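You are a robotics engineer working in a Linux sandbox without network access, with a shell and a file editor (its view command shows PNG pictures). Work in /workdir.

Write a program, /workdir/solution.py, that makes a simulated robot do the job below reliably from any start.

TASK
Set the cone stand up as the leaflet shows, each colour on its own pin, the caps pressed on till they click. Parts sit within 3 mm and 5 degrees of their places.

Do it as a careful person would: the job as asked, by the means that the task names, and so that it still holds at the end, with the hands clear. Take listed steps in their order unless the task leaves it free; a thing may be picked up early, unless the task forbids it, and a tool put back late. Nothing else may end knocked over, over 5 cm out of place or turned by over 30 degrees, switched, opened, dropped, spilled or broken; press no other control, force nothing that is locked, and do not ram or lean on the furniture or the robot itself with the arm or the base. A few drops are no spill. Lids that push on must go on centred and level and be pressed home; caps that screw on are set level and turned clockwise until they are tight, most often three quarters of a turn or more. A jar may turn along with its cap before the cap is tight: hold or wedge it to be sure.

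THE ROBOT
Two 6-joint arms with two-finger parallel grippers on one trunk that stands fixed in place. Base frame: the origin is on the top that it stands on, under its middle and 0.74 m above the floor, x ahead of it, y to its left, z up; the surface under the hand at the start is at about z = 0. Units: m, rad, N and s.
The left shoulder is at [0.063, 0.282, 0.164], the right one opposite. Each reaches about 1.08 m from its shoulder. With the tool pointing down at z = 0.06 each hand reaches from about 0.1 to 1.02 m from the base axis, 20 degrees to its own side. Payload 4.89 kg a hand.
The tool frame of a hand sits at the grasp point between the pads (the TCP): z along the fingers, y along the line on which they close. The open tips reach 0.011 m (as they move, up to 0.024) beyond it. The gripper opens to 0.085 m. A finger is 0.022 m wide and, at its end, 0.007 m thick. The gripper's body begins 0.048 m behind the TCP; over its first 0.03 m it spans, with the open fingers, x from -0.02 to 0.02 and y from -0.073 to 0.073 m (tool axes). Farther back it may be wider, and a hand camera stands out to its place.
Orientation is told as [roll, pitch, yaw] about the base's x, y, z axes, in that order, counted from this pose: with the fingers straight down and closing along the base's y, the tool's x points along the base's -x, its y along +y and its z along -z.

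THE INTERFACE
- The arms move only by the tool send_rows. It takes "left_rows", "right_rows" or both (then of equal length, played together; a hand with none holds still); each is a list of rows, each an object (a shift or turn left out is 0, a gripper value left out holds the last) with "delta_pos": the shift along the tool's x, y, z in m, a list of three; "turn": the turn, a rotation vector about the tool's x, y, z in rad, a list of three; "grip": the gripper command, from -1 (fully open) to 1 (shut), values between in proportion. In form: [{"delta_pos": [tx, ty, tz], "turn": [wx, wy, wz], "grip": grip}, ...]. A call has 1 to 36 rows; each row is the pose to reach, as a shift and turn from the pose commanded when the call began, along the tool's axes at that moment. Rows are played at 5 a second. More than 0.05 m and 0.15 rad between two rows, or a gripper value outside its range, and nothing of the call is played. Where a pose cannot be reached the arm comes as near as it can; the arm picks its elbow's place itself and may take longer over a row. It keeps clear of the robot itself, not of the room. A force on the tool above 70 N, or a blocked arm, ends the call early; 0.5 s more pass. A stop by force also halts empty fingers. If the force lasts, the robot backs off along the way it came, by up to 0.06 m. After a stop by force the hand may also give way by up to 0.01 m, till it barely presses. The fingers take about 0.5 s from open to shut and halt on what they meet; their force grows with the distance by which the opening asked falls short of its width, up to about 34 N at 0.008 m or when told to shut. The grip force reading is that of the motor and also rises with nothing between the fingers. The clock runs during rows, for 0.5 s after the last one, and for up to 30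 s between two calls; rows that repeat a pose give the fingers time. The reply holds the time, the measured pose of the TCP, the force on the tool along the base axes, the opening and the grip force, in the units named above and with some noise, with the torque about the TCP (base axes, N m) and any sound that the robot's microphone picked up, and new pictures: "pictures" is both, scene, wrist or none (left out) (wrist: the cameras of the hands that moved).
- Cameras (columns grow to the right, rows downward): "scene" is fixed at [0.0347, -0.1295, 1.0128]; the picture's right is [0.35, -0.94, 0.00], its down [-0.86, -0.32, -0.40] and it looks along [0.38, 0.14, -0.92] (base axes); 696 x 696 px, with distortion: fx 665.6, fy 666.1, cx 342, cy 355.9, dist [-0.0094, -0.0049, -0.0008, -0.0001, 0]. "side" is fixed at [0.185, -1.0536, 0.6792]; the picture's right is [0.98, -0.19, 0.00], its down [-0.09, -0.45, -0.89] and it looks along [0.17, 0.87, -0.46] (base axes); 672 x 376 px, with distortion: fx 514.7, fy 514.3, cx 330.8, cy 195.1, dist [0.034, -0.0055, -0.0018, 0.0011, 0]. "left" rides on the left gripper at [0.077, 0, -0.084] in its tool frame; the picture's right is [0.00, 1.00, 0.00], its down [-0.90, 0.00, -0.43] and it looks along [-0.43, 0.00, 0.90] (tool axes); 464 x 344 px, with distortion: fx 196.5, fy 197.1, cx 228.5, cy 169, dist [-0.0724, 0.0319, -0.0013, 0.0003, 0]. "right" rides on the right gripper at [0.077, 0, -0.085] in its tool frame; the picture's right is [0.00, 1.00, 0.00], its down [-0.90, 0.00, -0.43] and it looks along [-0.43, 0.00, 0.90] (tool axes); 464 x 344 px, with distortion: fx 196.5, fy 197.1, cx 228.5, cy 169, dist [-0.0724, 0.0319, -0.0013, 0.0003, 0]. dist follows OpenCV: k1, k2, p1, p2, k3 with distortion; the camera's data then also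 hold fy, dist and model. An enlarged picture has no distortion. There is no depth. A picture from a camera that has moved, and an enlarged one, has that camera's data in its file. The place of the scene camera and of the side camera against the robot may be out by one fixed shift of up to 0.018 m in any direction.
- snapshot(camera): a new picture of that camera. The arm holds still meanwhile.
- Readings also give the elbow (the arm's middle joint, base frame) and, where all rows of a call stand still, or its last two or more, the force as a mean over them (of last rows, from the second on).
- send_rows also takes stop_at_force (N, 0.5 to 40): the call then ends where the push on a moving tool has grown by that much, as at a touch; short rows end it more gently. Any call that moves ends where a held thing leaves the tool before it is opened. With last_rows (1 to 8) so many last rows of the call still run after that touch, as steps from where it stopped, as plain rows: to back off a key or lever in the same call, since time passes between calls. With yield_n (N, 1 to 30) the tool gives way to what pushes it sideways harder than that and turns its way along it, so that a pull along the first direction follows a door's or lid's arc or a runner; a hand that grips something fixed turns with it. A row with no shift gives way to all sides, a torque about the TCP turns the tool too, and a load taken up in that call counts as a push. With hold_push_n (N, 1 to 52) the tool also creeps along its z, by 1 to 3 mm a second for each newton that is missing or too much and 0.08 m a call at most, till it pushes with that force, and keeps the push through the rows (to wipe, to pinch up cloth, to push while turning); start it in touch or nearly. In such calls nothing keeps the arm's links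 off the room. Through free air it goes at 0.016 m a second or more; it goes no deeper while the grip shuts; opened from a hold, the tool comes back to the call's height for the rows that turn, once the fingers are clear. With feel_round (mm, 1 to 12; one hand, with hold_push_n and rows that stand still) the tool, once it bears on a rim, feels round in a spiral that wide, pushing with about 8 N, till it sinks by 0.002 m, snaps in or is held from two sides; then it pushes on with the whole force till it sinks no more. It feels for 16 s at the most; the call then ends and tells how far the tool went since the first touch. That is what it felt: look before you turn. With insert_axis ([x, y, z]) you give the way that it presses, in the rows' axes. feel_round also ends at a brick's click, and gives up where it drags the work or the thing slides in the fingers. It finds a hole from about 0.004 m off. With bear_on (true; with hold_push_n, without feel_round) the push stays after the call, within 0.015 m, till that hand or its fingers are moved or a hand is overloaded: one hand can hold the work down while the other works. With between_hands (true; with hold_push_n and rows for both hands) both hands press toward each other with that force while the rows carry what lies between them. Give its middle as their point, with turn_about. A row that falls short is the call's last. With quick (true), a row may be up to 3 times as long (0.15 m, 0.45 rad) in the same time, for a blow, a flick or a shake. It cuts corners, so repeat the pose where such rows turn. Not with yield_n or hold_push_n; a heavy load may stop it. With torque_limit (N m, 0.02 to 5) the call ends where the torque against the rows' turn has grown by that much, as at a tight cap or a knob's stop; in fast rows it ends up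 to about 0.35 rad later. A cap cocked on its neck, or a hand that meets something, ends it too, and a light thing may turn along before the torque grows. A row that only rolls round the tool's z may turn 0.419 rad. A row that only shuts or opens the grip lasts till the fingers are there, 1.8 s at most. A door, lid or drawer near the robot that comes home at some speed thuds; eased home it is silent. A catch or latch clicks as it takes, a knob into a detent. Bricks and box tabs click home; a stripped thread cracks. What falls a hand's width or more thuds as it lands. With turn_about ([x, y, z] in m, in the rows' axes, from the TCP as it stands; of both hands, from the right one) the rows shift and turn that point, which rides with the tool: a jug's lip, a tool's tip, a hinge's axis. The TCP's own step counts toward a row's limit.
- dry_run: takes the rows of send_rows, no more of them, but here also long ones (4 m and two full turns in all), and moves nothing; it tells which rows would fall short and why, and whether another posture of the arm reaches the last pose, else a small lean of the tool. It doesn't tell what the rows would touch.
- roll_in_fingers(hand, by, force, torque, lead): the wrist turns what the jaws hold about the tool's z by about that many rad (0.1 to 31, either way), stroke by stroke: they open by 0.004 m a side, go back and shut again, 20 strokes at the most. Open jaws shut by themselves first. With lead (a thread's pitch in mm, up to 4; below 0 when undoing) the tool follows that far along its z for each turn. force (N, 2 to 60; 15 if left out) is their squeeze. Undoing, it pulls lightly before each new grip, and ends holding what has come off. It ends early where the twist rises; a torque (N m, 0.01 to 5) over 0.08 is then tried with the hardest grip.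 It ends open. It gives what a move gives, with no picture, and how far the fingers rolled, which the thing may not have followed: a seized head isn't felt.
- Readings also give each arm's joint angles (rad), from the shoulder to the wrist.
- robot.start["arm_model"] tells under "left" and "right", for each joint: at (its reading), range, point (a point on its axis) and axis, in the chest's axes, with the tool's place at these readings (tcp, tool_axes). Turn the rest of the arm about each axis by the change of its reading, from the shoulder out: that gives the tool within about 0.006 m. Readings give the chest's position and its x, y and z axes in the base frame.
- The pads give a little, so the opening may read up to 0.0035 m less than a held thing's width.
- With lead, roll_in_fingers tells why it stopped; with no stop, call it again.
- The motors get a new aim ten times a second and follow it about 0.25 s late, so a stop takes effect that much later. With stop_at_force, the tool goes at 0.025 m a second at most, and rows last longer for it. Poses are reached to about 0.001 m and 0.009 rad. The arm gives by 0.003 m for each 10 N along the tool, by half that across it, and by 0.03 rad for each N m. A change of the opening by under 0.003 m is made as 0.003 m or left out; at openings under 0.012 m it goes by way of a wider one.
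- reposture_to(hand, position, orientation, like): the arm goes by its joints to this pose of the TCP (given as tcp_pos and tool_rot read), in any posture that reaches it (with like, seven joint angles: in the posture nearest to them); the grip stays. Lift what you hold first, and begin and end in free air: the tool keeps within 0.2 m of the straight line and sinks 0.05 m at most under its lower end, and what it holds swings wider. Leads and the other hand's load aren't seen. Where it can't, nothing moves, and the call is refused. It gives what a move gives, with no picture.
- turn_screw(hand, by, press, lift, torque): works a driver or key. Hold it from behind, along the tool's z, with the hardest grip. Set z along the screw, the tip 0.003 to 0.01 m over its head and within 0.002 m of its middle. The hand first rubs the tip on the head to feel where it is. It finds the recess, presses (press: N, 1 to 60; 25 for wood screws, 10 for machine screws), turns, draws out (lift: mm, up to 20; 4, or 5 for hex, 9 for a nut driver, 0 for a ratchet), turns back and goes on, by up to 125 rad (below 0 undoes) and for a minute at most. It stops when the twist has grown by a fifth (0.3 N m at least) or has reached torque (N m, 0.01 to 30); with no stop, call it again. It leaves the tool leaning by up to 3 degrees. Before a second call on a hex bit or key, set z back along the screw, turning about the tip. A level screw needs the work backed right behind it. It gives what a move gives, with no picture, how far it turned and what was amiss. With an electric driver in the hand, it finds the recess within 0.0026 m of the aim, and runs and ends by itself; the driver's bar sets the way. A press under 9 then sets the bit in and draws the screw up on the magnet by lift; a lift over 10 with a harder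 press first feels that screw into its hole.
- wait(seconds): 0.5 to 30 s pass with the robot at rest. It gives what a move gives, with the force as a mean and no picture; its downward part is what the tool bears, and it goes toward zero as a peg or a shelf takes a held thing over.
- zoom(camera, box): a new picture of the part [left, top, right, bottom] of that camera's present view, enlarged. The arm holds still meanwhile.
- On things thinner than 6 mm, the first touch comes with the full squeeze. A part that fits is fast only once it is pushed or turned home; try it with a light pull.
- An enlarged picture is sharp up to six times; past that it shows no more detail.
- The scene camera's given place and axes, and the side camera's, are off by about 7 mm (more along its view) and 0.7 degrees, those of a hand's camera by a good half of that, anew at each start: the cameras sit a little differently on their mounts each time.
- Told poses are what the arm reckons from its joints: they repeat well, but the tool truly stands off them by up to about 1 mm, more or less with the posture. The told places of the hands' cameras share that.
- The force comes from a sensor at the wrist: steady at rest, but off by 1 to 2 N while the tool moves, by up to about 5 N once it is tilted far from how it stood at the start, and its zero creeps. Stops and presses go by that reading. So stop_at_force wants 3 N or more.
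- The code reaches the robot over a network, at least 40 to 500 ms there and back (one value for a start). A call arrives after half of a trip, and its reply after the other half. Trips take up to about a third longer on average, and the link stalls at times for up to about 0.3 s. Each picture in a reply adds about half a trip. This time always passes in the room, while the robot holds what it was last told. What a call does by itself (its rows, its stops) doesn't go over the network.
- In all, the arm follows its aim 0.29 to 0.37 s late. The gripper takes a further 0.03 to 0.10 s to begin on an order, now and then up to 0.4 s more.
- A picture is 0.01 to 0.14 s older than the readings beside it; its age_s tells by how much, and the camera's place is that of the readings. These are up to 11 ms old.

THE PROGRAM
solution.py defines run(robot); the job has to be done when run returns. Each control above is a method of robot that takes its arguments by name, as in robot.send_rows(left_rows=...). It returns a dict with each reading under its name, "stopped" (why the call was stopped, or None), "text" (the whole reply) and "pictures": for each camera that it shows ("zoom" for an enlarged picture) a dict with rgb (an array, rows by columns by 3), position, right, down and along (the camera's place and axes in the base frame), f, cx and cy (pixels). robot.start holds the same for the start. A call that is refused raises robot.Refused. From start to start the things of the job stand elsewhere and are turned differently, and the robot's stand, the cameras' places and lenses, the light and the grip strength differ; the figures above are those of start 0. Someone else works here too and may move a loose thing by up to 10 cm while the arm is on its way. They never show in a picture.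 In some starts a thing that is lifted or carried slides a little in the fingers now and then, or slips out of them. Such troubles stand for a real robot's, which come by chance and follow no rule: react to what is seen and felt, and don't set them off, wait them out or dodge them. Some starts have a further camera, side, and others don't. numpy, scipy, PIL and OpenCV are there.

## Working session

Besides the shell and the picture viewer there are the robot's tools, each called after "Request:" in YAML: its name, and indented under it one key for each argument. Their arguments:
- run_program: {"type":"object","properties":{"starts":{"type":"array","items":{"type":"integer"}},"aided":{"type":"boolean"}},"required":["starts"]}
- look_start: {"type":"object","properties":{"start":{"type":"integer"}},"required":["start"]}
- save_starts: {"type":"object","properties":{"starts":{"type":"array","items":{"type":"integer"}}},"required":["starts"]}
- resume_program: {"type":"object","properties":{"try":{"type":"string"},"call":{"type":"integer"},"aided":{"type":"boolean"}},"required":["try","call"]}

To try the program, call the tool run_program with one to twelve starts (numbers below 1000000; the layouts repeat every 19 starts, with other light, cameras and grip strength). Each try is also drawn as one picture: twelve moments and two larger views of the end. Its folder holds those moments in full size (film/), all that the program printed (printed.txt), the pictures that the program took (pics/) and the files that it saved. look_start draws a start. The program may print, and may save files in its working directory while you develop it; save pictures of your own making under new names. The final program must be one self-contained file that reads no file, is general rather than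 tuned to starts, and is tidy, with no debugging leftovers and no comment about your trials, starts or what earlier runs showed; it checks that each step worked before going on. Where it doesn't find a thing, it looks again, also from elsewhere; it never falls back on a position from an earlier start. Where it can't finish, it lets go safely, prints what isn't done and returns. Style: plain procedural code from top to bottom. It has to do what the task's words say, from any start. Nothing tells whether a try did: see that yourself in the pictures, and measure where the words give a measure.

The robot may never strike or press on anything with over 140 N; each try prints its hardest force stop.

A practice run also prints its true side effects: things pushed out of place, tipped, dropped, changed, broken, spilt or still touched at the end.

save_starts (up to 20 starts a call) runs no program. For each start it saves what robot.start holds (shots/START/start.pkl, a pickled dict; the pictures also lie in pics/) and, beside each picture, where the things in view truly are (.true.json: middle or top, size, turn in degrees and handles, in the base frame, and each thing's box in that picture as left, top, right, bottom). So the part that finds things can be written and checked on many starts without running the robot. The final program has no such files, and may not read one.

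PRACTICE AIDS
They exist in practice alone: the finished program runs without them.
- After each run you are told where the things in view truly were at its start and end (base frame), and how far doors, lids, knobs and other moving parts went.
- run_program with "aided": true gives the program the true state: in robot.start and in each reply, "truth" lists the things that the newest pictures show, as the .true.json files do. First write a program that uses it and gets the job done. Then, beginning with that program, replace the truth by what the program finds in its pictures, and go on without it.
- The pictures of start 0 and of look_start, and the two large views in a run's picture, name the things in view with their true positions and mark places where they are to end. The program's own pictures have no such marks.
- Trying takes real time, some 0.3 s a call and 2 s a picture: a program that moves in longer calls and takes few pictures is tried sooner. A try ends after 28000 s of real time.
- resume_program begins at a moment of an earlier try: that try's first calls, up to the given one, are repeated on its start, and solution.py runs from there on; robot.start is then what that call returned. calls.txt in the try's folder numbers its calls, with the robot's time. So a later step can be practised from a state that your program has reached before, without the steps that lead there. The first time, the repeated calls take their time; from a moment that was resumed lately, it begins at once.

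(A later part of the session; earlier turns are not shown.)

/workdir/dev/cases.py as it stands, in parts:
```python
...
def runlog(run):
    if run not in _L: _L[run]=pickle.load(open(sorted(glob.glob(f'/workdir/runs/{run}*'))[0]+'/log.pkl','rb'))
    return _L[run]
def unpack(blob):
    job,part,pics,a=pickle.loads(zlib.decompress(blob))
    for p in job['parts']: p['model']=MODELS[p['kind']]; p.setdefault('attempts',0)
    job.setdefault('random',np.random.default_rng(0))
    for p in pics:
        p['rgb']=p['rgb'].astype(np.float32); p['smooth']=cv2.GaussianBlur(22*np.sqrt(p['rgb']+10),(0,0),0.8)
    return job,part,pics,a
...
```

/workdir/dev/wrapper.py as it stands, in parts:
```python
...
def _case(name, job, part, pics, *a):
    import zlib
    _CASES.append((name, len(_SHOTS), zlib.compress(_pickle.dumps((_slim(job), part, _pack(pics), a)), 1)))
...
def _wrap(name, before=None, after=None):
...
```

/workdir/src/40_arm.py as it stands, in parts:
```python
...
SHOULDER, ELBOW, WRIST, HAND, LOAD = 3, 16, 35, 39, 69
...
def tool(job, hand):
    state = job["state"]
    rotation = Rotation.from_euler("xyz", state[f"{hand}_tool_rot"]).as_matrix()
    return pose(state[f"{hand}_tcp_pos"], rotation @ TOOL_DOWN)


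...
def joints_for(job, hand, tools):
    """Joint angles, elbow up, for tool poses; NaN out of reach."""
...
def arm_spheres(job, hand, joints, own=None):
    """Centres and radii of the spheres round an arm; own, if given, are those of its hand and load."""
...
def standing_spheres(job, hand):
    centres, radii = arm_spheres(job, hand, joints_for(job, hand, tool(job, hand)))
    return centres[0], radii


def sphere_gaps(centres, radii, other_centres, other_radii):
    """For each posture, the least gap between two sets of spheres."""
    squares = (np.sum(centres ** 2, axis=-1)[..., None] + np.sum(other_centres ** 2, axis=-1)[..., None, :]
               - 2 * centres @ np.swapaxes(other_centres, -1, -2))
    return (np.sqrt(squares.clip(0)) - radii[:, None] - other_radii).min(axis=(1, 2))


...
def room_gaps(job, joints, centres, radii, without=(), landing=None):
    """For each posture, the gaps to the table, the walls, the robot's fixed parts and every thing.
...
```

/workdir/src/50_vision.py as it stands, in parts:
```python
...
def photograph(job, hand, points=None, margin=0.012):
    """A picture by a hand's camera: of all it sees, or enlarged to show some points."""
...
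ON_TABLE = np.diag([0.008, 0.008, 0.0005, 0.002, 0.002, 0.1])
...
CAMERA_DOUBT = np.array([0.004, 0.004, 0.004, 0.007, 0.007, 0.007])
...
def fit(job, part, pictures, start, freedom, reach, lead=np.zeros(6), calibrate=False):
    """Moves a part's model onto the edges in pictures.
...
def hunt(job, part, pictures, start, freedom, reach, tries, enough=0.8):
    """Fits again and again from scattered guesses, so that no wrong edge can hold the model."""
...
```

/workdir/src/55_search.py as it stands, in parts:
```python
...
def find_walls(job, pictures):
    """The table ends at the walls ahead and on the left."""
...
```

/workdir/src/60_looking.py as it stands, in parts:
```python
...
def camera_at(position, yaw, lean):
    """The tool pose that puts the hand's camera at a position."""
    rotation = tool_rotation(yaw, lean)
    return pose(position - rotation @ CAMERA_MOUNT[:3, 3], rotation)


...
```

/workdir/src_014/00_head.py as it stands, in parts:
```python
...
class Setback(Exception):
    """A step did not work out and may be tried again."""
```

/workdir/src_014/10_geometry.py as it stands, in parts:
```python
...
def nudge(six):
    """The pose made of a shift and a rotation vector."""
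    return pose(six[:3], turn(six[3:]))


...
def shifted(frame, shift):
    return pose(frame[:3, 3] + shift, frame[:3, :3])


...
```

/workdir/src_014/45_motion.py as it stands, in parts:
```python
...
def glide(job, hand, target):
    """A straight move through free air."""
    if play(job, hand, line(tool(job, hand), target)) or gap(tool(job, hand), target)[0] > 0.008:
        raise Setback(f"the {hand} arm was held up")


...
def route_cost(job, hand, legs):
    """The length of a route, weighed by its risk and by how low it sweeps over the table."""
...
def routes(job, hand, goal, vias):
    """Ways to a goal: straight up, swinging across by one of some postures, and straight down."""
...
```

View /workdir/runs/026_start83/film.png

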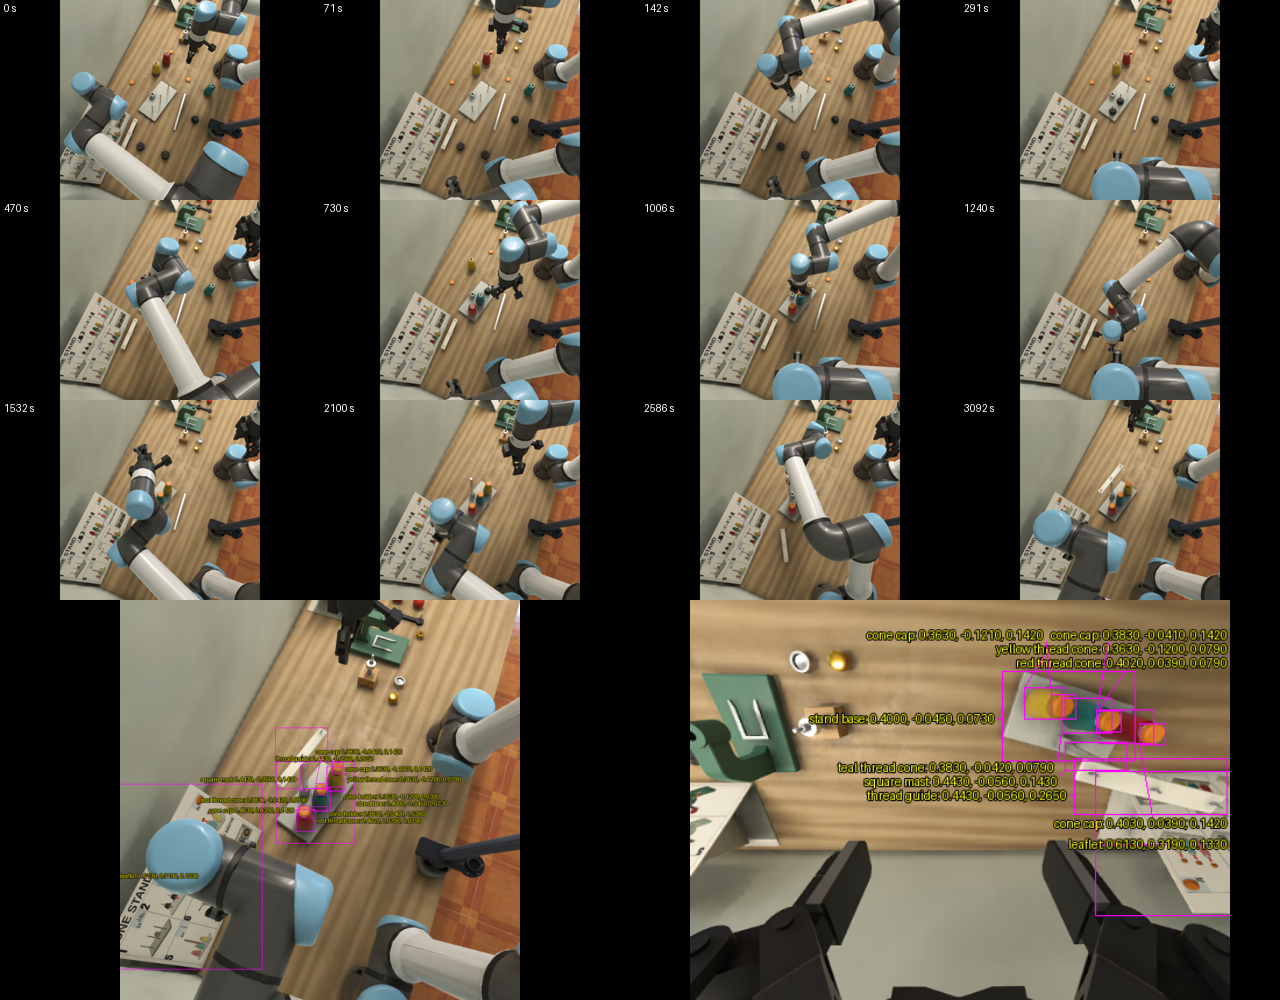

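View /workdir/runs/026_start83/pics/000_side.png

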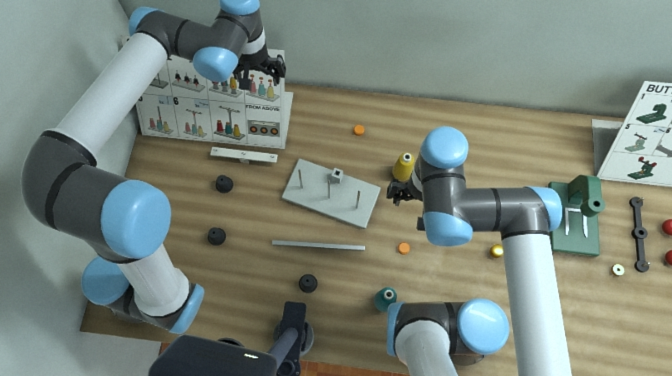

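```bash
cd /workdir && cat dev/build.py; cat dev/x_resume.py | head -40; cat dev/load.py; head -5 runs/026_start83/calls.txt; cat dev/mock.py
```

```text
import glob,sys
text=''.join(open(f).read() for f in sorted(glob.glob('/workdir/src/*.py')))
if 'final' not in sys.argv: text+=open('/workdir/dev/wrapper.py').read()
for a in sys.argv[1:]:
    if a.startswith('only='): text=text.replace('#EXTRA',f'_open1 = open_seats\ndef open_seats(job, seats):\n    return [s for s in _open1(job, seats) if s["kind"] in {a[5:].split(",")!r}]\n#EXTRA')
    if a.endswith('.py'): text=text.replace('#EXTRA',open(a).read()+'\n#EXTRA')
compile(text,'solution.py','exec')
open('/workdir/solution.py','w').write(text); print(len(text.splitlines()),'lines')
for a in sys.argv[1:]:
    if a.startswith('resume='):
        text=text.replace('#EXTRA',open('/workdir/dev/x_resume.py').read().replace('RESUMED',a[7:])+'\n#EXTRA'); open('/workdir/solution.py','w').write(text)
def new_job(robot, seats):
    job = _pickle.load(open("/workdir/runs/RESUMED/log.pkl", "rb"))["job"]
    job.update(robot=robot, state=robot.start)
    for part in job["parts"]:
        part["model"] = MODELS[part["kind"]]; part.setdefault("attempts", 0)
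        for key in ("seat", "bound_for"):
            if part[key]: part[key] = next(s for s in seats if s["kind"] == part[key]["kind"] and np.allclose(s["spot"], part[key]["spot"]))
    _JOB["job"] = job
    return job
def survey(job): pass
import glob,sys,pickle,time
sys.path.insert(0,'/workdir/dev')
for _f in sorted(glob.glob('/workdir/src/*.py')): exec(compile(open(_f).read(),_f,'exec'))
from data import *
from sheet import sheet
1 1.8 s send_rows
2 4.1 s send_rows
3 5.8 s send_rows
4 7.7 s send_rows
5 9.0 s send_rows
"""Kinematic mock: real planner, stubbed vision. usage: mock.py layouts..."""
exec(open('/workdir/dev/load.py').read())
np.set_printoptions(precision=3,suppress=True,linewidth=160)
S=surveys(); BY={s%19:s for s in S}
import os
def world(s):
    f=f'/workdir/dev/cache/world{s}.pkl'
    if os.path.exists(f): return pickle.load(open(f,'rb'))
    lens=pickle.load(open('/workdir/shots/0/start.pkl','rb'))
    class R: start=lens
    job=new_job(R,leaflet_steps()); pics=[]
    for z in S[BY[s]][0][1:]:
        job['state']=z['reading']; pics.append(read_picture(job,z['cam'],z))
    find_walls(job,pics); job['base']['pose']=search(job,job['base'],pics); calibrate(job,pics); take_stock(job,pics)
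    for p in job['parts']:
        if p['pose'] is None:
            print('missing',name_of(p)); c=next(t for t in truth(s) if p['colour'] in t['name'])['centre']; p['pose']=flat_pose(*c[:2])
    D=job['clutter'].data; D=D[(D[:,2]<0.14)&(D[:,1]<-0.4)]
    w=([p['pose'] for p in job['parts']],job['walls'],D); os.makedirs('/workdir/dev/cache',exist_ok=True); pickle.dump(w,open(f,'wb')); return w
class Mock:
    class Refused(Exception): pass
    def __init__(s,layout):
        s.start=pickle.load(open(f'/workdir/shots/{layout}/start.pkl','rb')); s.st={k:v for k,v in s.start.items() if k!='pictures'}; s.st['text']='x'; s.st['stopped']=None; s.rows=0; s.calls=0; s.least=(9,None)
        for h in HANDS: s.put(h,pose((0.42,0.29*SIDE[h],0.42),TOOL_DOWN))
        s.start.update(s.st)
    def put(s,h,T): s.st[h+'_tcp_pos']=T[:3,3].tolist(); s.st[h+'_tool_rot']=Rotation.from_matrix(T[:3,:3]@TOOL_DOWN).as_euler('xyz').tolist()
    def dry_run(s,**k): return {'text':'ok'}
    def send_rows(s,left_rows=None,right_rows=None,**k):
        h='left' if left_rows else 'right'; rows=left_rows or right_rows; T0=T=tool({'state':s.st},h); s.rows+=len(rows); s.calls+=1; assert len(rows)<=36
        for r in rows:
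            N=T0@pose(r.get('delta_pos',(0,0,0)),turn(r.get('turn',(0,0,0)))); d,a=gap(T,N); assert d<0.05 and a<0.15,(d,a)
            if 'grip' in r: s.st[h+'_gripper_width']=(1-r['grip'])*0.0425 if r['grip']<1 else s.st[h+'_gripper_width']-0.02
            T=N
            p=load_of(s.job,h)
            if 'stop_at_force' in k and p and s.seat and (T@p['grip'])[2,3]<seat_pose(s.job,s.seat)[2,3] and np.linalg.norm((T@p['grip']-seat_pose(s.job,s.seat))[:2,3])<0.01: s.put(h,T); return dict(s.st,stopped='force',heard='snap')
        s.put(h,T); s.st['text']='x'*(s.calls%50); return dict(s.st)
def photograph(*a,**k): return None
def portrait(*a,**k): return None
def measure(*a,**k): return True
def refresh(*a): return False
def measure_load(*a): pass
_calibrate=calibrate
def calibrate(job,pics):
    if pics and pics[0] is not None: _calibrate(job,pics)
def setup(layout):
    r=Mock(layout); seats=leaflet_steps(); job=r.job=new_job(r,seats)
    poses,job['walls'],D=world(layout); job['clutter']=cKDTree(np.vstack([D,-9*UP]))
    for p,at in zip(job['parts'],poses): p['pose']=at
    return r,job,seats
_advance=advance
def advance(job,seat): job['robot'].seat=seat; _advance(job,seat)
_travel=travel; FAILS=[]
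def travel(job,hand,goal,*a):
    ok=_travel(job,hand,goal,*a)
    if not ok: FAILS.append((hand,goal[:3,3].round(2).tolist()))
    return ok
if __name__=='__main__':
  for layout in [int(a) for a in sys.argv[1:]]:
    r,job,seats=setup(layout); t0=time.time(); FAILS.clear(); r.seat=None
    try:
        look_from(job,"right",np.array([0.36,-0.5,0]),(0,0.5,-0.5),(10,20),0.52) or print('no side look')
        for h in HANDS: calibrate_closely(job,h)
        assemble(job,seats)
    except Setback as e: print('NOT DONE',e)
    print(layout,'calls',r.calls,'rows',r.rows,f'{time.time()-t0:.0f}s','failed routes',FAILS,flush=True)
```

```bash
cd /workdir && cat > dev/x_peek.py <<'E'
def survey(job):
    s = job["state"]
    print(s["left_joint angles"], s["left_elbow"], s["left_tcp_pos"], s["left_tool_rot"])
    j = joints_for(job, "left", tool(job, "left")); print(j.tolist())
    c, r = standing_spheres(job, "left"); print([(np.round(a, 3).tolist(), b) for a, b in zip(c[SHOULDER:HAND:3], r[SHOULDER:HAND:3])])
    for cam in ("side", "scene"):
        p = job["robot"].snapshot(camera=cam)["pictures"][cam]; print(cam, p["position"]); cv2.imwrite(cam + "_peek.png", p["rgb"][:, :, ::-1])
    glide(job, "right", camera_at((0.4, -0.15, 0.6), np.radians(90), np.radians(60)))
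    cv2.imwrite("hand_peek.png", photograph(job, "right")["rgb"][:, :, ::-1].astype(np.uint8))
    raise Setback("peek")
def stand_clear(job): pass
E
python3 dev/build.py dev/x_peek.py
```

```text
2097 lines
```

Request:
resume_program:
  try: "026_start83"
  call: 371

```text
start 83: the program crashed; ended at 671 s after 3 calls; force stops 0; side effects: none; picture: runs/027_start83/film.png
truly, at the start (base frame, m): stand base middle [0.4, -0.045, 0.073], turned -104.0 degrees; cone holder middle [0.237, 0.25, 0.021], turned 102.0 degrees; red thread cone middle [0.452, -0.33, 0.057], turned -8.0 degrees; cone holder middle [0.39, 0.259, 0.021], turned 152.0 degrees; teal thread cone middle [0.119, -0.221, 0.057], turned 96.0 degrees; cone holder middle [0.141, -0.016, 0.021], turned -80.0 degrees; yellow thread cone middle [0.489, -0.238, 0.057], turned 168.0 degrees; square mast middle [0.246, -0.029, 0.006], turned 61.0 degrees; thread guide middle [0.478, 0.215, 0.022], turned -90.0 degrees; cone cap middle [0.45, -0.419, 0.007], turned 20.0 degrees; cone cap middle [0.609, -0.101, 0.007], turned 180.0 degrees; cone cap middle [0.267, -0.259, 0.007], turned 69.0 degrees; leaflet middle [0.613, 0.319, 0.133], turned -89.0 degrees; punch die middle [0.288, -0.505, 0.015], turned -90.0 degrees; press spindle middle [0.398, -0.55, 0.069], turned -90.0 degrees; cup die middle [0.288, -0.58, 0.01], turned -90.0 degrees
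truly, at the end (base frame, m): stand base middle [0.4, -0.045, 0.073], turned -104.0 degrees; cone holder middle [0.383, -0.04, 0.039], turned 73.0 degrees; red thread cone middle [0.402, 0.039, 0.079], turned 164.0 degrees; cone holder middle [0.402, 0.038, 0.039], turned -147.0 degrees; teal thread cone middle [0.383, -0.042, 0.079], turned -168.0 degrees; cone holder middle [0.363, -0.12, 0.039], turned 157.0 degrees; yellow thread cone middle [0.527, -0.252, 0.057], turned -153.0 degrees; square mast middle [0.246, -0.029, 0.006], turned 61.0 degrees; thread guide middle [0.478, 0.215, 0.022], turned -90.0 degrees; cone cap middle [0.45, -0.419, 0.007], turned 20.0 degrees; cone cap middle [0.609, -0.101, 0.007], turned 180.0 degrees; cone cap middle [0.267, -0.259, 0.007], turned 69.0 degrees
[-0.377, -0.337, 0.0, 1.415, 1.084, 1.574, 0.175] [-0.0679, 0.362, 0.5649] [0.3934, 0.4088, 0.5087] [0.002, -0.005, 0.551]
[[0.3775411266597472, -0.33764819499202553, 1.4162742264685213, 1.0832058234976238, 1.5679633905406922, -0.1734573862072323]]
[([0.086, 0.355, 0.164], np.float64(0.064)), ([0.119, 0.271, 0.164], np.float64(0.064)), ([0.078, 0.279, 0.264], np.float64(0.056)), ([0.029, 0.259, 0.415], np.float64(0.056)), ([-0.02, 0.24, 0.565], np.float64(0.056)), ([-0.041, 0.294, 0.565], np.float64(0.066)), ([-0.071, 0.368, 0.565], np.float64(0.048)), ([0.036, 0.411, 0.627], np.float64(0.048)), ([0.143, 0.453, 0.688], np.float64(0.048)), ([0.25, 0.495, 0.75], np.float64(0.048)), ([0.283, 0.414, 0.75], np.float64(0.05)), ([0.346, 0.389, 0.75], np.float64(0.052))]
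side [-0.1 -0.1  1.4]
scene [0.3 0.3 1.1]
Traceback (most recent call last):
  File "solution.py", line 2092, in run
    try: _run0(_Robot(robot))
         ~~~~~^^^^^^^^^^^^^^^
  File "solution.py", line 1973, in run
    survey(job)
    ~~~~~~^^^^^
  File "solution.py", line 2085, in survey
    cv2.imwrite("hand_peek.png", photograph(job, "right")["rgb"][:, :, ::-1].astype(np.uint8))
                                 ~~~~~~~~~~^^^^^^^^^^^^^^
  File "solution.py", line 817, in photograph
    lens = job["lenses"][hand]
           ~~~~~~~~~~~~~^^^^^^
KeyError: 'right'

Traceback (most recent call last):
  File "solution.py", line 2097, in run
    _pickle.dump({"shots": _SHOTS, "cases": _CASES, "job": _slim(_JOB["job"])}, open("log.pkl", "wb"))
                                                           ~~~~~^^^^^^^^^^^^^
  File "solution.py", line 1999, in _slim
    j["lenses"] = {h: {k: (v if k != "rgb" else v[:, :, :0]) for k, v in job["lenses"][h].items()} for h in HANDS}
                                                                         ~~~~~~~~~~~~~^^^
KeyError: 'left'
```

```bash
cd /workdir && cat > dev/x_calib.py <<'E'
def _cal0(job, pics): _case("calibrate", job, None, pics)
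_wrap("calibrate", _cal0)
def _tr1(m, r, job, hand, goal, *a):
    if not r: _case("travel", job, None, [], hand, goal)
_wrap("travel", None, _tr1)
def assemble(job, seats): pass
def stand_clear(job): pass
E
python3 dev/build.py dev/x_calib.py
```

```text
2093 lines
```

Request:
run_program:
  starts: [83,78,64,45,79,80]

```text
start 83: the program ran to its end; ended at 156 s after 79 calls; force stops 0; side effects: none; picture: runs/028_start83/film.png
truly, at the start (base frame, m): stand base middle [0.4, -0.045, 0.073], turned -104.0 degrees; cone holder middle [0.237, 0.25, 0.021], turned 102.0 degrees; red thread cone middle [0.452, -0.33, 0.057], turned -8.0 degrees; cone holder middle [0.39, 0.259, 0.021], turned 152.0 degrees; teal thread cone middle [0.119, -0.221, 0.057], turned 96.0 degrees; cone holder middle [0.141, -0.016, 0.021], turned -80.0 degrees; yellow thread cone middle [0.489, -0.238, 0.057], turned 168.0 degrees; square mast middle [0.246, -0.029, 0.006], turned 61.0 degrees; thread guide middle [0.478, 0.215, 0.022], turned -90.0 degrees; cone cap middle [0.45, -0.419, 0.007], turned 20.0 degrees; cone cap middle [0.609, -0.101, 0.007], turned 180.0 degrees; cone cap middle [0.267, -0.259, 0.007], turned 69.0 degrees; leaflet middle [0.613, 0.319, 0.133], turned -89.0 degrees; punch die middle [0.288, -0.505, 0.015], turned -90.0 degrees; press spindle middle [0.398, -0.55, 0.069], turned -90.0 degrees; cup die middle [0.288, -0.58, 0.01], turned -90.0 degrees
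truly, at the end (base frame, m): stand base middle [0.4, -0.045, 0.073], turned -104.0 degrees; cone holder middle [0.237, 0.25, 0.021], turned 102.0 degrees; red thread cone middle [0.452, -0.33, 0.057], turned -8.0 degrees; cone holder middle [0.39, 0.259, 0.021], turned 152.0 degrees; teal thread cone middle [0.119, -0.221, 0.057], turned 96.0 degrees; cone holder middle [0.141, -0.016, 0.021], turned -80.0 degrees; yellow thread cone middle [0.489, -0.238, 0.057], turned 168.0 degrees; square mast middle [0.246, -0.029, 0.006], turned 61.0 degrees; thread guide middle [0.478, 0.215, 0.022], turned -90.0 degrees; cone cap middle [0.45, -0.419, 0.007], turned 20.0 degrees; cone cap middle [0.609, -0.101, 0.007], turned 180.0 degrees; cone cap middle [0.267, -0.259, 0.007], turned 69.0 degrees; leaflet middle [0.613, 0.319, 0.133], turned -89.0 degrees
Not done: holder, holder, holder, red cone, teal cone, yellow cone, cap, cap, cap, mast, guide

start 78: the program ran to its end; ended at 120 s after 65 calls; force stops 0; side effects: none; picture: runs/028_start78/film.png
truly, at the start (base frame, m): stand base middle [0.362, 0.012, 0.073], turned -81.0 degrees; cone holder middle [0.291, 0.341, 0.021], turned -123.0 degrees; red thread cone middle [0.401, -0.195, 0.057], turned -157.0 degrees; cone holder middle [0.383, 0.312, 0.021], turned -5.0 degrees; teal thread cone middle [0.605, -0.217, 0.057], turned 8.0 degrees; cone holder middle [0.173, 0.09, 0.021], turned 163.0 degrees; yellow thread cone middle [0.526, -0.071, 0.057], turned -43.0 degrees; square mast middle [0.248, 0.045, 0.006], turned 56.0 degrees; thread guide middle [0.471, 0.257, 0.022], turned -95.0 degrees; cone cap middle [0.207, -0.239, 0.007], turned 65.0 degrees; cone cap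 middle [0.303, -0.378, 0.007], turned -26.0 degrees; cone cap middle [0.465, -0.289, 0.007], turned 91.0 degrees; leaflet middle [0.615, 0.268, 0.133], turned -88.0 degrees; press spindle middle [0.398, -0.5, 0.069], turned -90.0 degrees
truly, at the end (base frame, m): stand base middle [0.362, 0.012, 0.073], turned -81.0 degrees; cone holder middle [0.291, 0.341, 0.021], turned -123.0 degrees; red thread cone middle [0.401, -0.195, 0.057], turned -157.0 degrees; cone holder middle [0.383, 0.312, 0.021], turned -5.0 degrees; teal thread cone middle [0.605, -0.217, 0.057], turned 8.0 degrees; cone holder middle [0.173, 0.09, 0.021], turned 163.0 degrees; yellow thread cone middle [0.526, -0.071, 0.057], turned -43.0 degrees; square mast middle [0.248, 0.045, 0.006], turned 56.0 degrees; thread guide middle [0.471, 0.257, 0.022], turned -95.0 degrees; cone cap middle [0.207, -0.239, 0.007], turned 65.0 degrees; cone cap middle [0.303, -0.378, 0.007], turned -26.0 degrees; cone cap middle [0.465, -0.289, 0.007], turned 91.0 degrees; leaflet middle [0.615, 0.268, 0.133], turned -88.0 degrees
Not done: holder, holder, holder, red cone, teal cone, yellow cone, cap, cap, cap, mast, guide

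start 64: the program ran to its end; ended at 130 s after 64 calls; force stops 0; side effects: none; picture: runs/028_start64/film.png
truly, at the start (base frame, m): stand base middle [0.4, -0.046, 0.073], turned -104.0 degrees; cone holder middle [0.237, 0.25, 0.021], turned 102.0 degrees; red thread cone middle [0.452, -0.33, 0.057], turned -8.0 degrees; cone holder middle [0.39, 0.259, 0.021], turned 152.0 degrees; teal thread cone middle [0.119, -0.221, 0.057], turned 96.0 degrees; cone holder middle [0.141, -0.016, 0.021], turned -80.0 degrees; yellow thread cone middle [0.489, -0.238, 0.057], turned 168.0 degrees; square mast middle [0.246, -0.029, 0.006], turned 61.0 degrees; thread guide middle [0.478, 0.215, 0.022], turned -90.0 degrees; cone cap middle [0.45, -0.419, 0.007], turned 20.0 degrees; cone cap middle [0.609, -0.101, 0.007], turned 180.0 degrees; cone cap middle [0.267, -0.259, 0.007], turned 69.0 degrees; leaflet middle [0.613, 0.319, 0.133], turned -89.0 degrees; press spindle middle [0.398, -0.55, 0.069], turned -90.0 degrees; punch die middle [0.288, -0.505, 0.015], turned -90.0 degrees
truly, at the end (base frame, m): stand base middle [0.4, -0.046, 0.073], turned -104.0 degrees; cone holder middle [0.237, 0.25, 0.021], turned 102.0 degrees; red thread cone middle [0.452, -0.33, 0.057], turned -8.0 degrees; cone holder middle [0.39, 0.259, 0.021], turned 152.0 degrees; teal thread cone middle [0.119, -0.221, 0.057], turned 96.0 degrees; cone holder middle [0.141, -0.016, 0.021], turned -80.0 degrees; yellow thread cone middle [0.489, -0.238, 0.057], turned 168.0 degrees; square mast middle [0.246, -0.029, 0.006], turned 61.0 degrees; thread guide middle [0.478, 0.215, 0.022], turned -90.0 degrees; cone cap middle [0.45, -0.419, 0.007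], turned 20.0 degrees; cone cap middle [0.609, -0.101, 0.007], turned 180.0 degrees; cone cap middle [0.267, -0.259, 0.007], turned 69.0 degrees; leaflet middle [0.613, 0.319, 0.133], turned -89.0 degrees
Not done: holder, holder, holder, red cone, teal cone, yellow cone, cap, cap, cap, mast, guide

start 45: the program ran to its end; ended at 124 s after 64 calls; force stops 0; side effects: none; picture: runs/028_start45/film.png
truly, at the start (base frame, m): stand base middle [0.4, -0.046, 0.073], turned -104.0 degrees; cone holder middle [0.237, 0.25, 0.021], turned 102.0 degrees; red thread cone middle [0.452, -0.33, 0.057], turned -8.0 degrees; cone holder middle [0.39, 0.259, 0.021], turned 152.0 degrees; teal thread cone middle [0.119, -0.221, 0.057], turned 96.0 degrees; cone holder middle [0.141, -0.016, 0.021], turned -80.0 degrees; yellow thread cone middle [0.489, -0.238, 0.057], turned 168.0 degrees; square mast middle [0.246, -0.029, 0.006], turned 61.0 degrees; thread guide middle [0.478, 0.215, 0.022], turned -90.0 degrees; cone cap middle [0.45, -0.419, 0.007], turned 20.0 degrees; cone cap middle [0.609, -0.101, 0.007], turned 180.0 degrees; cone cap middle [0.267, -0.259, 0.007], turned 69.0 degrees; leaflet middle [0.613, 0.319, 0.133], turned -89.0 degrees; punch die middle [0.288, -0.505, 0.015], turned -90.0 degrees; press spindle middle [0.398, -0.55, 0.069], turned -90.0 degrees
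truly, at the end (base frame, m): stand base middle [0.4, -0.046, 0.073], turned -104.0 degrees; cone holder middle [0.237, 0.25, 0.021], turned 102.0 degrees; red thread cone middle [0.452, -0.33, 0.057], turned -8.0 degrees; cone holder middle [0.39, 0.259, 0.021], turned 152.0 degrees; teal thread cone middle [0.119, -0.221, 0.057], turned 96.0 degrees; cone holder middle [0.141, -0.016, 0.021], turned -80.0 degrees; yellow thread cone middle [0.489, -0.238, 0.057], turned 168.0 degrees; square mast middle [0.246, -0.029, 0.006], turned 61.0 degrees; thread guide middle [0.478, 0.215, 0.022], turned -90.0 degrees; cone cap middle [0.45, -0.419, 0.007], turned 20.0 degrees; cone cap middle [0.609, -0.101, 0.007], turned 180.0 degrees; cone cap middle [0.267, -0.259, 0.007], turned 69.0 degrees; leaflet middle [0.613, 0.319, 0.133], turned -89.0 degrees
Not done: holder, holder, holder, red cone, teal cone, yellow cone, cap, cap, cap, mast, guide

start 79: the program ran to its end; ended at 97 s after 61 calls; force stops 0; side effects: none; picture: runs/028_start79/film.png
truly, at the start (base frame, m): stand base middle [0.403, -0.04, 0.073], turned -90.0 degrees; cone holder middle [0.181, -0.019, 0.021], turned 162.0 degrees; red thread cone middle [0.551, -0.141, 0.057], turned 13.0 degrees; cone holder middle [0.335, 0.189, 0.021], turned 64.0 degrees; teal thread cone middle [0.164, 0.11, 0.057], turned -157.0 degrees; cone holder middle [0.585, -0.039, 0.021], turned -155.0 degrees; yellow thread cone middle [0.329, -0.375, 0.057], turned 51.0 degrees; square mast middle [0.249, 0.055, 0.006], turned 60.0 degrees; thread guide middle [0.301, 0.306, 0.022], turned 26.0 degrees; cone cap middle [0.421, -0.358, 0.007], turned 105.0 degrees; cone cap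 middle [0.117, -0.216, 0.007], turned 79.0 degrees; cone cap middle [0.301, -0.199, 0.007], turned 22.0 degrees; press spindle middle [0.398, -0.55, 0.069], turned -90.0 degrees; leaflet middle [0.598, 0.238, 0.133], turned -87.0 degrees; press frame middle [0.408, -0.71, 0.073], turned -90.0 degrees; cup die middle [0.288, -0.58, 0.01], turned -90.0 degrees
truly, at the end (base frame, m): stand base middle [0.403, -0.04, 0.073], turned -90.0 degrees; cone holder middle [0.181, -0.019, 0.021], turned 162.0 degrees; red thread cone middle [0.551, -0.141, 0.057], turned 13.0 degrees; cone holder middle [0.335, 0.189, 0.021], turned 64.0 degrees; teal thread cone middle [0.164, 0.11, 0.057], turned -157.0 degrees; cone holder middle [0.585, -0.039, 0.021], turned -155.0 degrees; yellow thread cone middle [0.329, -0.375, 0.057], turned 51.0 degrees; square mast middle [0.249, 0.055, 0.006], turned 60.0 degrees; thread guide middle [0.301, 0.306, 0.022], turned 26.0 degrees; cone cap middle [0.421, -0.358, 0.007], turned 105.0 degrees; cone cap middle [0.117, -0.216, 0.007], turned 79.0 degrees; cone cap middle [0.301, -0.199, 0.007], turned 22.0 degrees; leaflet middle [0.598, 0.238, 0.133], turned -87.0 degrees
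Not done: holder, holder, holder, red cone, teal cone, yellow cone, cap, cap, cap, mast, guide

start 80: the program ran to its end; ended at 106 s after 58 calls; force stops 0; side effects: none; picture: runs/028_start80/film.png
truly, at the start (base frame, m): stand base middle [0.353, 0.06, 0.073], turned -90.0 degrees; cone holder middle [0.168, 0.313, 0.021], turned -170.0 degrees; red thread cone middle [0.13, -0.241, 0.057], turned -11.0 degrees; cone holder middle [0.108, -0.034, 0.021], turned -92.0 degrees; teal thread cone middle [0.328, -0.318, 0.057], turned -172.0 degrees; cone holder middle [0.554, 0.046, 0.021], turned 63.0 degrees; yellow thread cone middle [0.406, -0.178, 0.057], turned 143.0 degrees; square mast middle [0.198, 0.138, 0.006], turned 50.0 degrees; thread guide middle [0.342, 0.25, 0.022], turned 19.0 degrees; cone cap middle [0.219, -0.094, 0.007], turned -133.0 degrees; cone cap middle [0.323, -0.171, 0.007], turned 46.0 degrees; cone cap middle [0.482, 0.003, 0.007], turned -22.0 degrees; press spindle middle [0.348, -0.45, 0.069], turned -90.0 degrees; leaflet middle [0.585, 0.36, 0.133], turned -90.0 degrees; punch die middle [0.238, -0.405, 0.015], turned -90.0 degrees; press frame middle [0.358, -0.61, 0.073], turned -90.0 degrees
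truly, at the end (base frame, m): stand base middle [0.353, 0.06, 0.073], turned -90.0 degrees; cone holder middle [0.168, 0.313, 0.021], turned -170.0 degrees; red thread cone middle [0.13, -0.241, 0.057], turned -11.0 degrees; cone holder middle [0.108, -0.034, 0.021], turned -92.0 degrees; teal thread cone middle [0.328, -0.318, 0.057], turned -172.0 degrees; cone holder middle [0.554, 0.046, 0.021], turned 63.0 degrees; yellow thread cone middle [0.406, -0.178, 0.057], turned 143.0 degrees; square mast middle [0.198, 0.138, 0.006], turned 50.0 degrees; thread guide middle [0.342, 0.25, 0.022], turned 19.0 degrees; cone cap middle [0.219, -0.094, 0.007], turned -133.0 degrees; cone cap middle [0.323, -0.171, 0.007], turned 46.0 degrees; cone cap middle [0.482, 0.003, 0.007], turned -22.0 degrees; leaflet middle [0.585, 0.36, 0.133], turned -90.0 degrees
Not done: holder, holder, holder, red cone, teal cone, yellow cone, cap, cap, cap, mast, guide
```

```bash
cd /workdir && for s in 83 78 64 45 79 80; do echo == $s; grep -h "calib\|no route" runs/028_start$s/dev.log | cut -c1-170; done; grep -h "calib" runs/0{1,2}*/dev.log | grep -v "sup 0.9\|sup 0.8" | cut -c1-160
cat > /tmp/a.py <<'E'
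exec(open('/workdir/dev/cases.py').read())
for s in (83,78,64,45,79,80):
    cs=[unpack(c[2]) for c in runlog(f'028_start{s}')['cases'] if c[0]=='calibrate']
    job,_,pics,_=cs[0]; end=runlog(f'028_start{s}')['job']
    w0=job['walls'].copy(); job['camera_fix']=end['camera_fix']; job['walls']=np.array([0.9,0.8]); find_walls(job,pics); print(s,(w0*1e3),job['walls']*1e3, job['feet']['left']*1e3)
for c in runlog('028_start83')['cases']:
    if c[0]=='travel':
        job,_,_,(hand,goal)=unpack(c[2]); j=joints_for(job,hand,[tool(job,hand),goal]); np.set_printoptions(precision=3)
        print(j, room_gaps(job,j,*arm_spheres(job,hand,j))[:,:8]); 
        for legs in routes(job,hand,goal,[()]):
            jj=np.vstack(legs); print(route_cost(job,hand,legs), room_gaps(job,jj,*arm_spheres(job,hand,jj)).min(0)[:8], sphere_gaps(*arm_spheres(job,hand,jj),*standing_spheres(job,'left')).min())
        break
E
OMP_NUM_THREADS=1 python3 /tmp/a.py
```

```text
== 83
[22|33] calib 8 sup 0.82 [5.6 2.3 4.3]mm [-0.8 10.8 -0.5]mrad [-6.8 -1.   6.6]mm [ 6.5 -2.2 -0.8]mrad [396.8 -53.6   0.2]
[24|66]   no route right [ 358.5 -499.2  419.8]
[26|69]   no route right [ 358.5 -499.2  419.8]
[53|110] calib 5 sup 0.48 [3.4 0.7 6.4]mm [-2.9 -0.3 -9. ]mrad [-6.8 -1.   6.6]mm [ 6.5 -2.2 -0.8]mrad [398.7 -39.3   0. ]
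[79|155] calib 5 sup 0.50 [3.4 0.7 6.4]mm [-2.9 -0.3 -9. ]mrad [-5.6  0.7  8.5]mm [ 5.5  5.4 -1. ]mrad [403.7 -39.9  -0.4]
== 78
[22|32] calib 8 sup 0.87 [ 2.7 -6.8 -4.1]mm [ 3.6  0.7 -3.3]mrad [0.3 1.4 0.5]mm [-0.7 -3.6 -0.6]mrad [362.8  11.1  -0.3]
[44|90] calib 5 sup 0.66 [ -0.8  -3.7 -12.9]mm [ 1.1  8.6 -2. ]mrad [0.3 1.4 0.5]mm [-0.7 -3.6 -0.6]mrad [358.4  13.   -1.2]
[65|119] calib 5 sup 0.92 [ -0.8  -3.7 -12.9]mm [ 1.1  8.6 -2. ]mrad [ 0.9  0.8 -0.1]mm [-0.4 -4.3  0.1]mrad [362.4  11.5  -0.3]
== 64
[22|38] calib 8 sup 0.91 [-5.9 -0.9  1.5]mm [-2.4  3.9  2.4]mrad [2.7 1.1 1.7]mm [-1.6  0.1  1.2]mrad [398.5 -44.8   0.2]
[24|50]   no route right [ 358.5 -499.2  419.8]
[26|54]   no route right [ 358.5 -499.2  419.8]
[26|54]   no route right [ 422.5 -534.2  413.7]
[28|58]   no route right [ 422.5 -534.2  413.7]
[28|58]   no route right [ 358.3 -500.   419.8]
[30|62]   no route right [ 358.3 -500.   419.8]
[47|92] calib 5 sup 0.93 [-2.4 -1.4  3. ]mm [-5.1  0.2  0.8]mrad [2.7 1.1 1.7]mm [-1.6  0.1  1.2]mrad [399.4 -45.    0.3]
[64|129] calib 5 sup 0.93 [-2.4 -1.4  3. ]mm [-5.1  0.2  0.8]mrad [1.6 0.9 1.8]mm [-2.2  0.6  0.2]mrad [399.2 -45.2   0.1]
== 45
[22|36] calib 8 sup 0.90 [-5.7  5.1 -7.8]mm [ 7.2  3.5 -0.7]mrad [ 3.9  3.3 -1.3]mm [-0.3 -2.8 -1.2]mrad [399.3 -44.1  -0.9]
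[24|53]   no route right [ 358.5 -499.2  419.8]
[26|56]   no route right [ 358.5 -499.2  419.8]
[26|56]   no route right [ 422.5 -534.2  413.7]
[28|60]   no route right [ 422.5 -534.2  413.7]
[28|60]   no route right [ 358.3 -500.   419.8]
[30|64]   no route right [ 358.3 -500.   419.8]
[47|92] calib 5 sup 0.93 [-4.7  3.9 -7.3]mm [ 4.2  2.2 -0.7]mrad [ 3.9  3.3 -1.3]mm [-0.3 -2.8 -1.2]mrad [399.5 -45.6   0.2]
[64|123] calib 5 sup 0.92 [-4.7  3.9 -7.3]mm [ 4.2  2.2 -0.7]mrad [ 1.9  2.7 -1.9]mm [ 0.3 -0.7 -1. ]mrad [398.9 -45.2  -0.1]
== 79
[22|30] calib 8 sup 0.90 [ 0.8  0.5 -6.9]mm [1.3 8.2 1.1]mrad [ 1.5  6.  -4.5]mm [3.1 2.5 2.9]mrad [405.1 -40.9  -1.3]
[44|70] calib 5 sup 0.93 [ 1.7 -1.6 -5.9]mm [-1.3  7.5 -1.6]mrad [ 1.5  6.  -4.5]mm [3.1 2.5 2.9]mrad [402.7 -40.1  -0.8]
[61|97] calib 5 sup 0.91 [ 1.7 -1.6 -5.9]mm [-1.3  7.5 -1.6]mrad [ 0.9  5.2 -5. ]mm [5.3 3.5 1.6]mrad [403.4 -41.   -0.2]
== 80
[22|31] calib 8 sup 0.65 [0.1 1.  4. ]mm [ 2.1 -0.5  1.2]mrad [ 0.3 -2.9 -3.7]mm [ 0.1  0.5 -0.6]mrad [346.9  56.9  -0.6]
[39|77] calib 5 sup 0.93 [0.4 1.7 5.6]mm [ 4.4 -1.5 -2.3]mrad [ 0.3 -2.9 -3.7]mm [ 0.1  0.5 -0.6]mrad [353.3  59.4  -0.2]
[58|105] calib 5 sup 0.92 [0.4 1.7 5.6]mm [ 4.4 -1.5 -2.3]mrad [-2.3  3.9 -9.7]mm [2.7 0.6 1.2]mrad [353.7  59.4  -0.5]
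[22|39] calib 8 sup 0.66 [-2.3 -3.1 -3.4]mm [1.7 4.7 1.5]mrad [-3.3  6.6  1.5]mm [10.7 -8.3  5.9]mrad [369.7  13.4  -0.5]
[22|30] calib 8 sup 0.62 [-0.3  7.1 -3. ]mm [ 4.8 -2.9  1.1]mrad [ 3.5 -2.6 -3.3]mm [-8.  -0.8 -5.5]mrad [406.2  19.1  -1.1]
[22|29] calib 8 sup 0.62 [ 3.   1.5 -3.7]mm [4.2 3.3 7.9]mrad [ 3.7 -1.6 -3. ]mm [-2.4  0.4 -1.6]mrad [348.4  70.8  -0.8]
[49|102] calib 5 sup 0.33 [2.7 1.9 6.4]mm [-3.4  6.4 -1. ]mrad [2.3 1.6 8.1]mm [3.7 1.8 0.1]mrad [406.8 -48.1   0.4]
[44|90] calib 5 sup 0.66 [ -0.8  -3.7 -12.9]mm [ 1.1  8.6 -2. ]mrad [0.3 1.4 0.5]mm [-0.7 -3.6 -0.6]mrad [358.4  13.   -1.2]
[22|31] calib 8 sup 0.65 [0.1 1.  4. ]mm [ 2.1 -0.5  1.2]mrad [ 0.3 -2.9 -3.7]mm [ 0.1  0.5 -0.6]mrad [346.9  56.9  -0.6]
[53|110] calib 5 sup 0.48 [3.4 0.7 6.4]mm [-2.9 -0.3 -9. ]mrad [-6.8 -1.   6.6]mm [ 6.5 -2.2 -0.8]mrad [398.7 -39.3   0. ]
[79|155] calib 5 sup 0.50 [3.4 0.7 6.4]mm [-2.9 -0.3 -9. ]mrad [-5.6  0.7  8.5]mm [ 5.5  5.4 -1. ]mrad [403.7 -39.9  -0.4]
83 [754. 557.] [751. 548.] [ 60. 420.   0.]
78 [748. 581.] [751. 596.] [ 60. 420.   0.]
64 [745. 551.] [748. 545.] [ 60. 420.   0.]
45 [745. 545.] [748. 545.] [ 60. 420.   0.]
79 [748. 536.] [751. 545.] [ 60. 420.   0.]
80 [697. 650.] [697. 644.] [ 60. 420.   0.]
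[[-0.007 -0.294  1.628  1.337  1.576 -0.007]
 [-0.681 -0.362  1.638  1.105  1.602 -0.178]] [[1.    0.1   0.271 0.113 0.269 0.013 0.199 0.455]
 [1.    0.1   0.304 0.055 0.261 0.085 0.134 0.506]]
15463.048513283647 [1.    0.1   0.268 0.055 0.261 0.017 0.134 0.478] 0.21660952188212346
15468.909404226502 [1.    0.1   0.268 0.055 0.261 0.013 0.134 0.464] 0.21660952188212346
15484.566194840854 [1.    0.1   0.268 0.055 0.247 0.013 0.134 0.467] 0.21660952188212346
```

```bash
cd /workdir && cat > /tmp/a.py <<'E'
exec(open('/workdir/dev/cases.py').read())
for c in runlog('028_start83')['cases']:
    if c[0]=='travel':
        job,_,_,(hand,goal)=unpack(c[2]); np.set_printoptions(precision=3)
        for legs in routes(job,hand,goal,[()]):
            jj=np.vstack(legs); print(room_gaps(job,jj,*arm_spheres(job,hand,jj)).min(0)); break
        jj=np.vstack([joints_for(job,hand,tool(job,hand)),jj]); print(room_gaps(job,jj,*arm_spheres(job,hand,jj))[:,5])
        jj=np.vstack([np.linspace(a,b,2,endpoint=False) for a,b in zip(jj,jj[1:])]); print(room_gaps(job,jj,*arm_spheres(job,hand,jj)).min(0))
        print(sphere_gaps(*arm_spheres(job,hand,jj),*standing_spheres(job,'left')))
        print([len(l) for l in legs], tool(job,'left')[:3,3])
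        break
E
OMP_NUM_THREADS=1 python3 /tmp/a.py
cat > dev/t_calib.py <<'E'
exec(open('/workdir/dev/cases.py').read())
rng=np.random.default_rng(int(sys.argv[1]))
def attempt(job,own,reaches,pre):
    base=job['base']; at=base['pose']
    if pre: at=hunt(job,base,own,at,ON_TABLE,0.006,4)[0]
    for reach in reaches: at,sup,_=fit(job,base,own,at,ON_TABLE,reach,calibrate=True)
    return sup
res={}
for s in (83,78,45,80):
    cs=[unpack(c[2]) for c in runlog(f'028_start{s}')['cases'] if c[0]=='calibrate']
    for job,_,pics,_ in cs[1:]:
        hand=pics[0]['hand']; b0=job['base']['pose']; f0=job['camera_fix'][hand]
        for k in range(4):
            fix=nudge(CAMERA_DOUBT*rng.normal(size=6)*0.7); b=shifted(b0,np.r_[rng.normal(0,0.003,2),0])
            for name,reaches,pre in (('old',(0.006,0.002),1),('nopre',(0.006,0.002),0),('12',(0.012,0.004),0),('20',(0.02,0.006),0),('12,6,2',(0.012,0.006,0.002),0)):
                job['camera_fix'][hand]=fix; job['base']['pose']=b; t=time.time()
                res.setdefault(name,[]).append((attempt(job,pics,reaches,pre),time.time()-t))
for n,v in res.items(): v=np.array(v); print(n,np.mean(v[:,0]>0.85).round(2),v[:,1].mean().round(2),(np.sort(v[:,0])*100).astype(int))
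E
OMP_NUM_THREADS=1 python3 dev/t_calib.py 0
```

```text
[ 1.     0.1    0.268  0.055  0.261  0.017  0.134  0.478  0.196 -0.012  0.23   0.178  0.295  0.42   0.156  0.458]
[0.013 0.017 0.025 0.036 0.046 0.058 0.071 0.085]
[ 1.     0.1    0.268  0.057  0.263  0.013  0.136  0.455  0.203 -0.012  0.236  0.178  0.3    0.424  0.156  0.458]
[0.268 0.261 0.256 0.25  0.245 0.24  0.235 0.231 0.227 0.224 0.221 0.219 0.218 0.217]
[7] [0.27  0.422 0.489]
old 0.84 2.47 [31 52 52 57 68 92 92 92 92 92 92 92 92 92 92 92 92 92 92 92 92 92 92 93 93 93 93 93 93 93 93 93]
nopre 0.56 0.7 [26 29 37 40 41 42 44 45 51 51 54 54 57 62 92 92 92 92 92 92 92 92 92 92 92 92 93 93 93 93 93 93]
12 1.0 0.74 [92 92 92 92 92 92 92 92 92 92 92 92 92 92 92 92 92 92 92 92 93 93 93 93 93 93 93 93 93 93 93 93]
20 1.0 0.78 [92 92 92 92 92 92 92 92 92 92 92 92 92 92 92 92 92 92 92 92 93 93 93 93 93 93 93 93 93 93 93 93]
12,6,2 1.0 1.08 [92 92 92 92 92 92 92 92 92 92 92 92 92 92 92 92 92 92 92 92 93 93 93 93 93 93 93 93 93 93 93 93]
```

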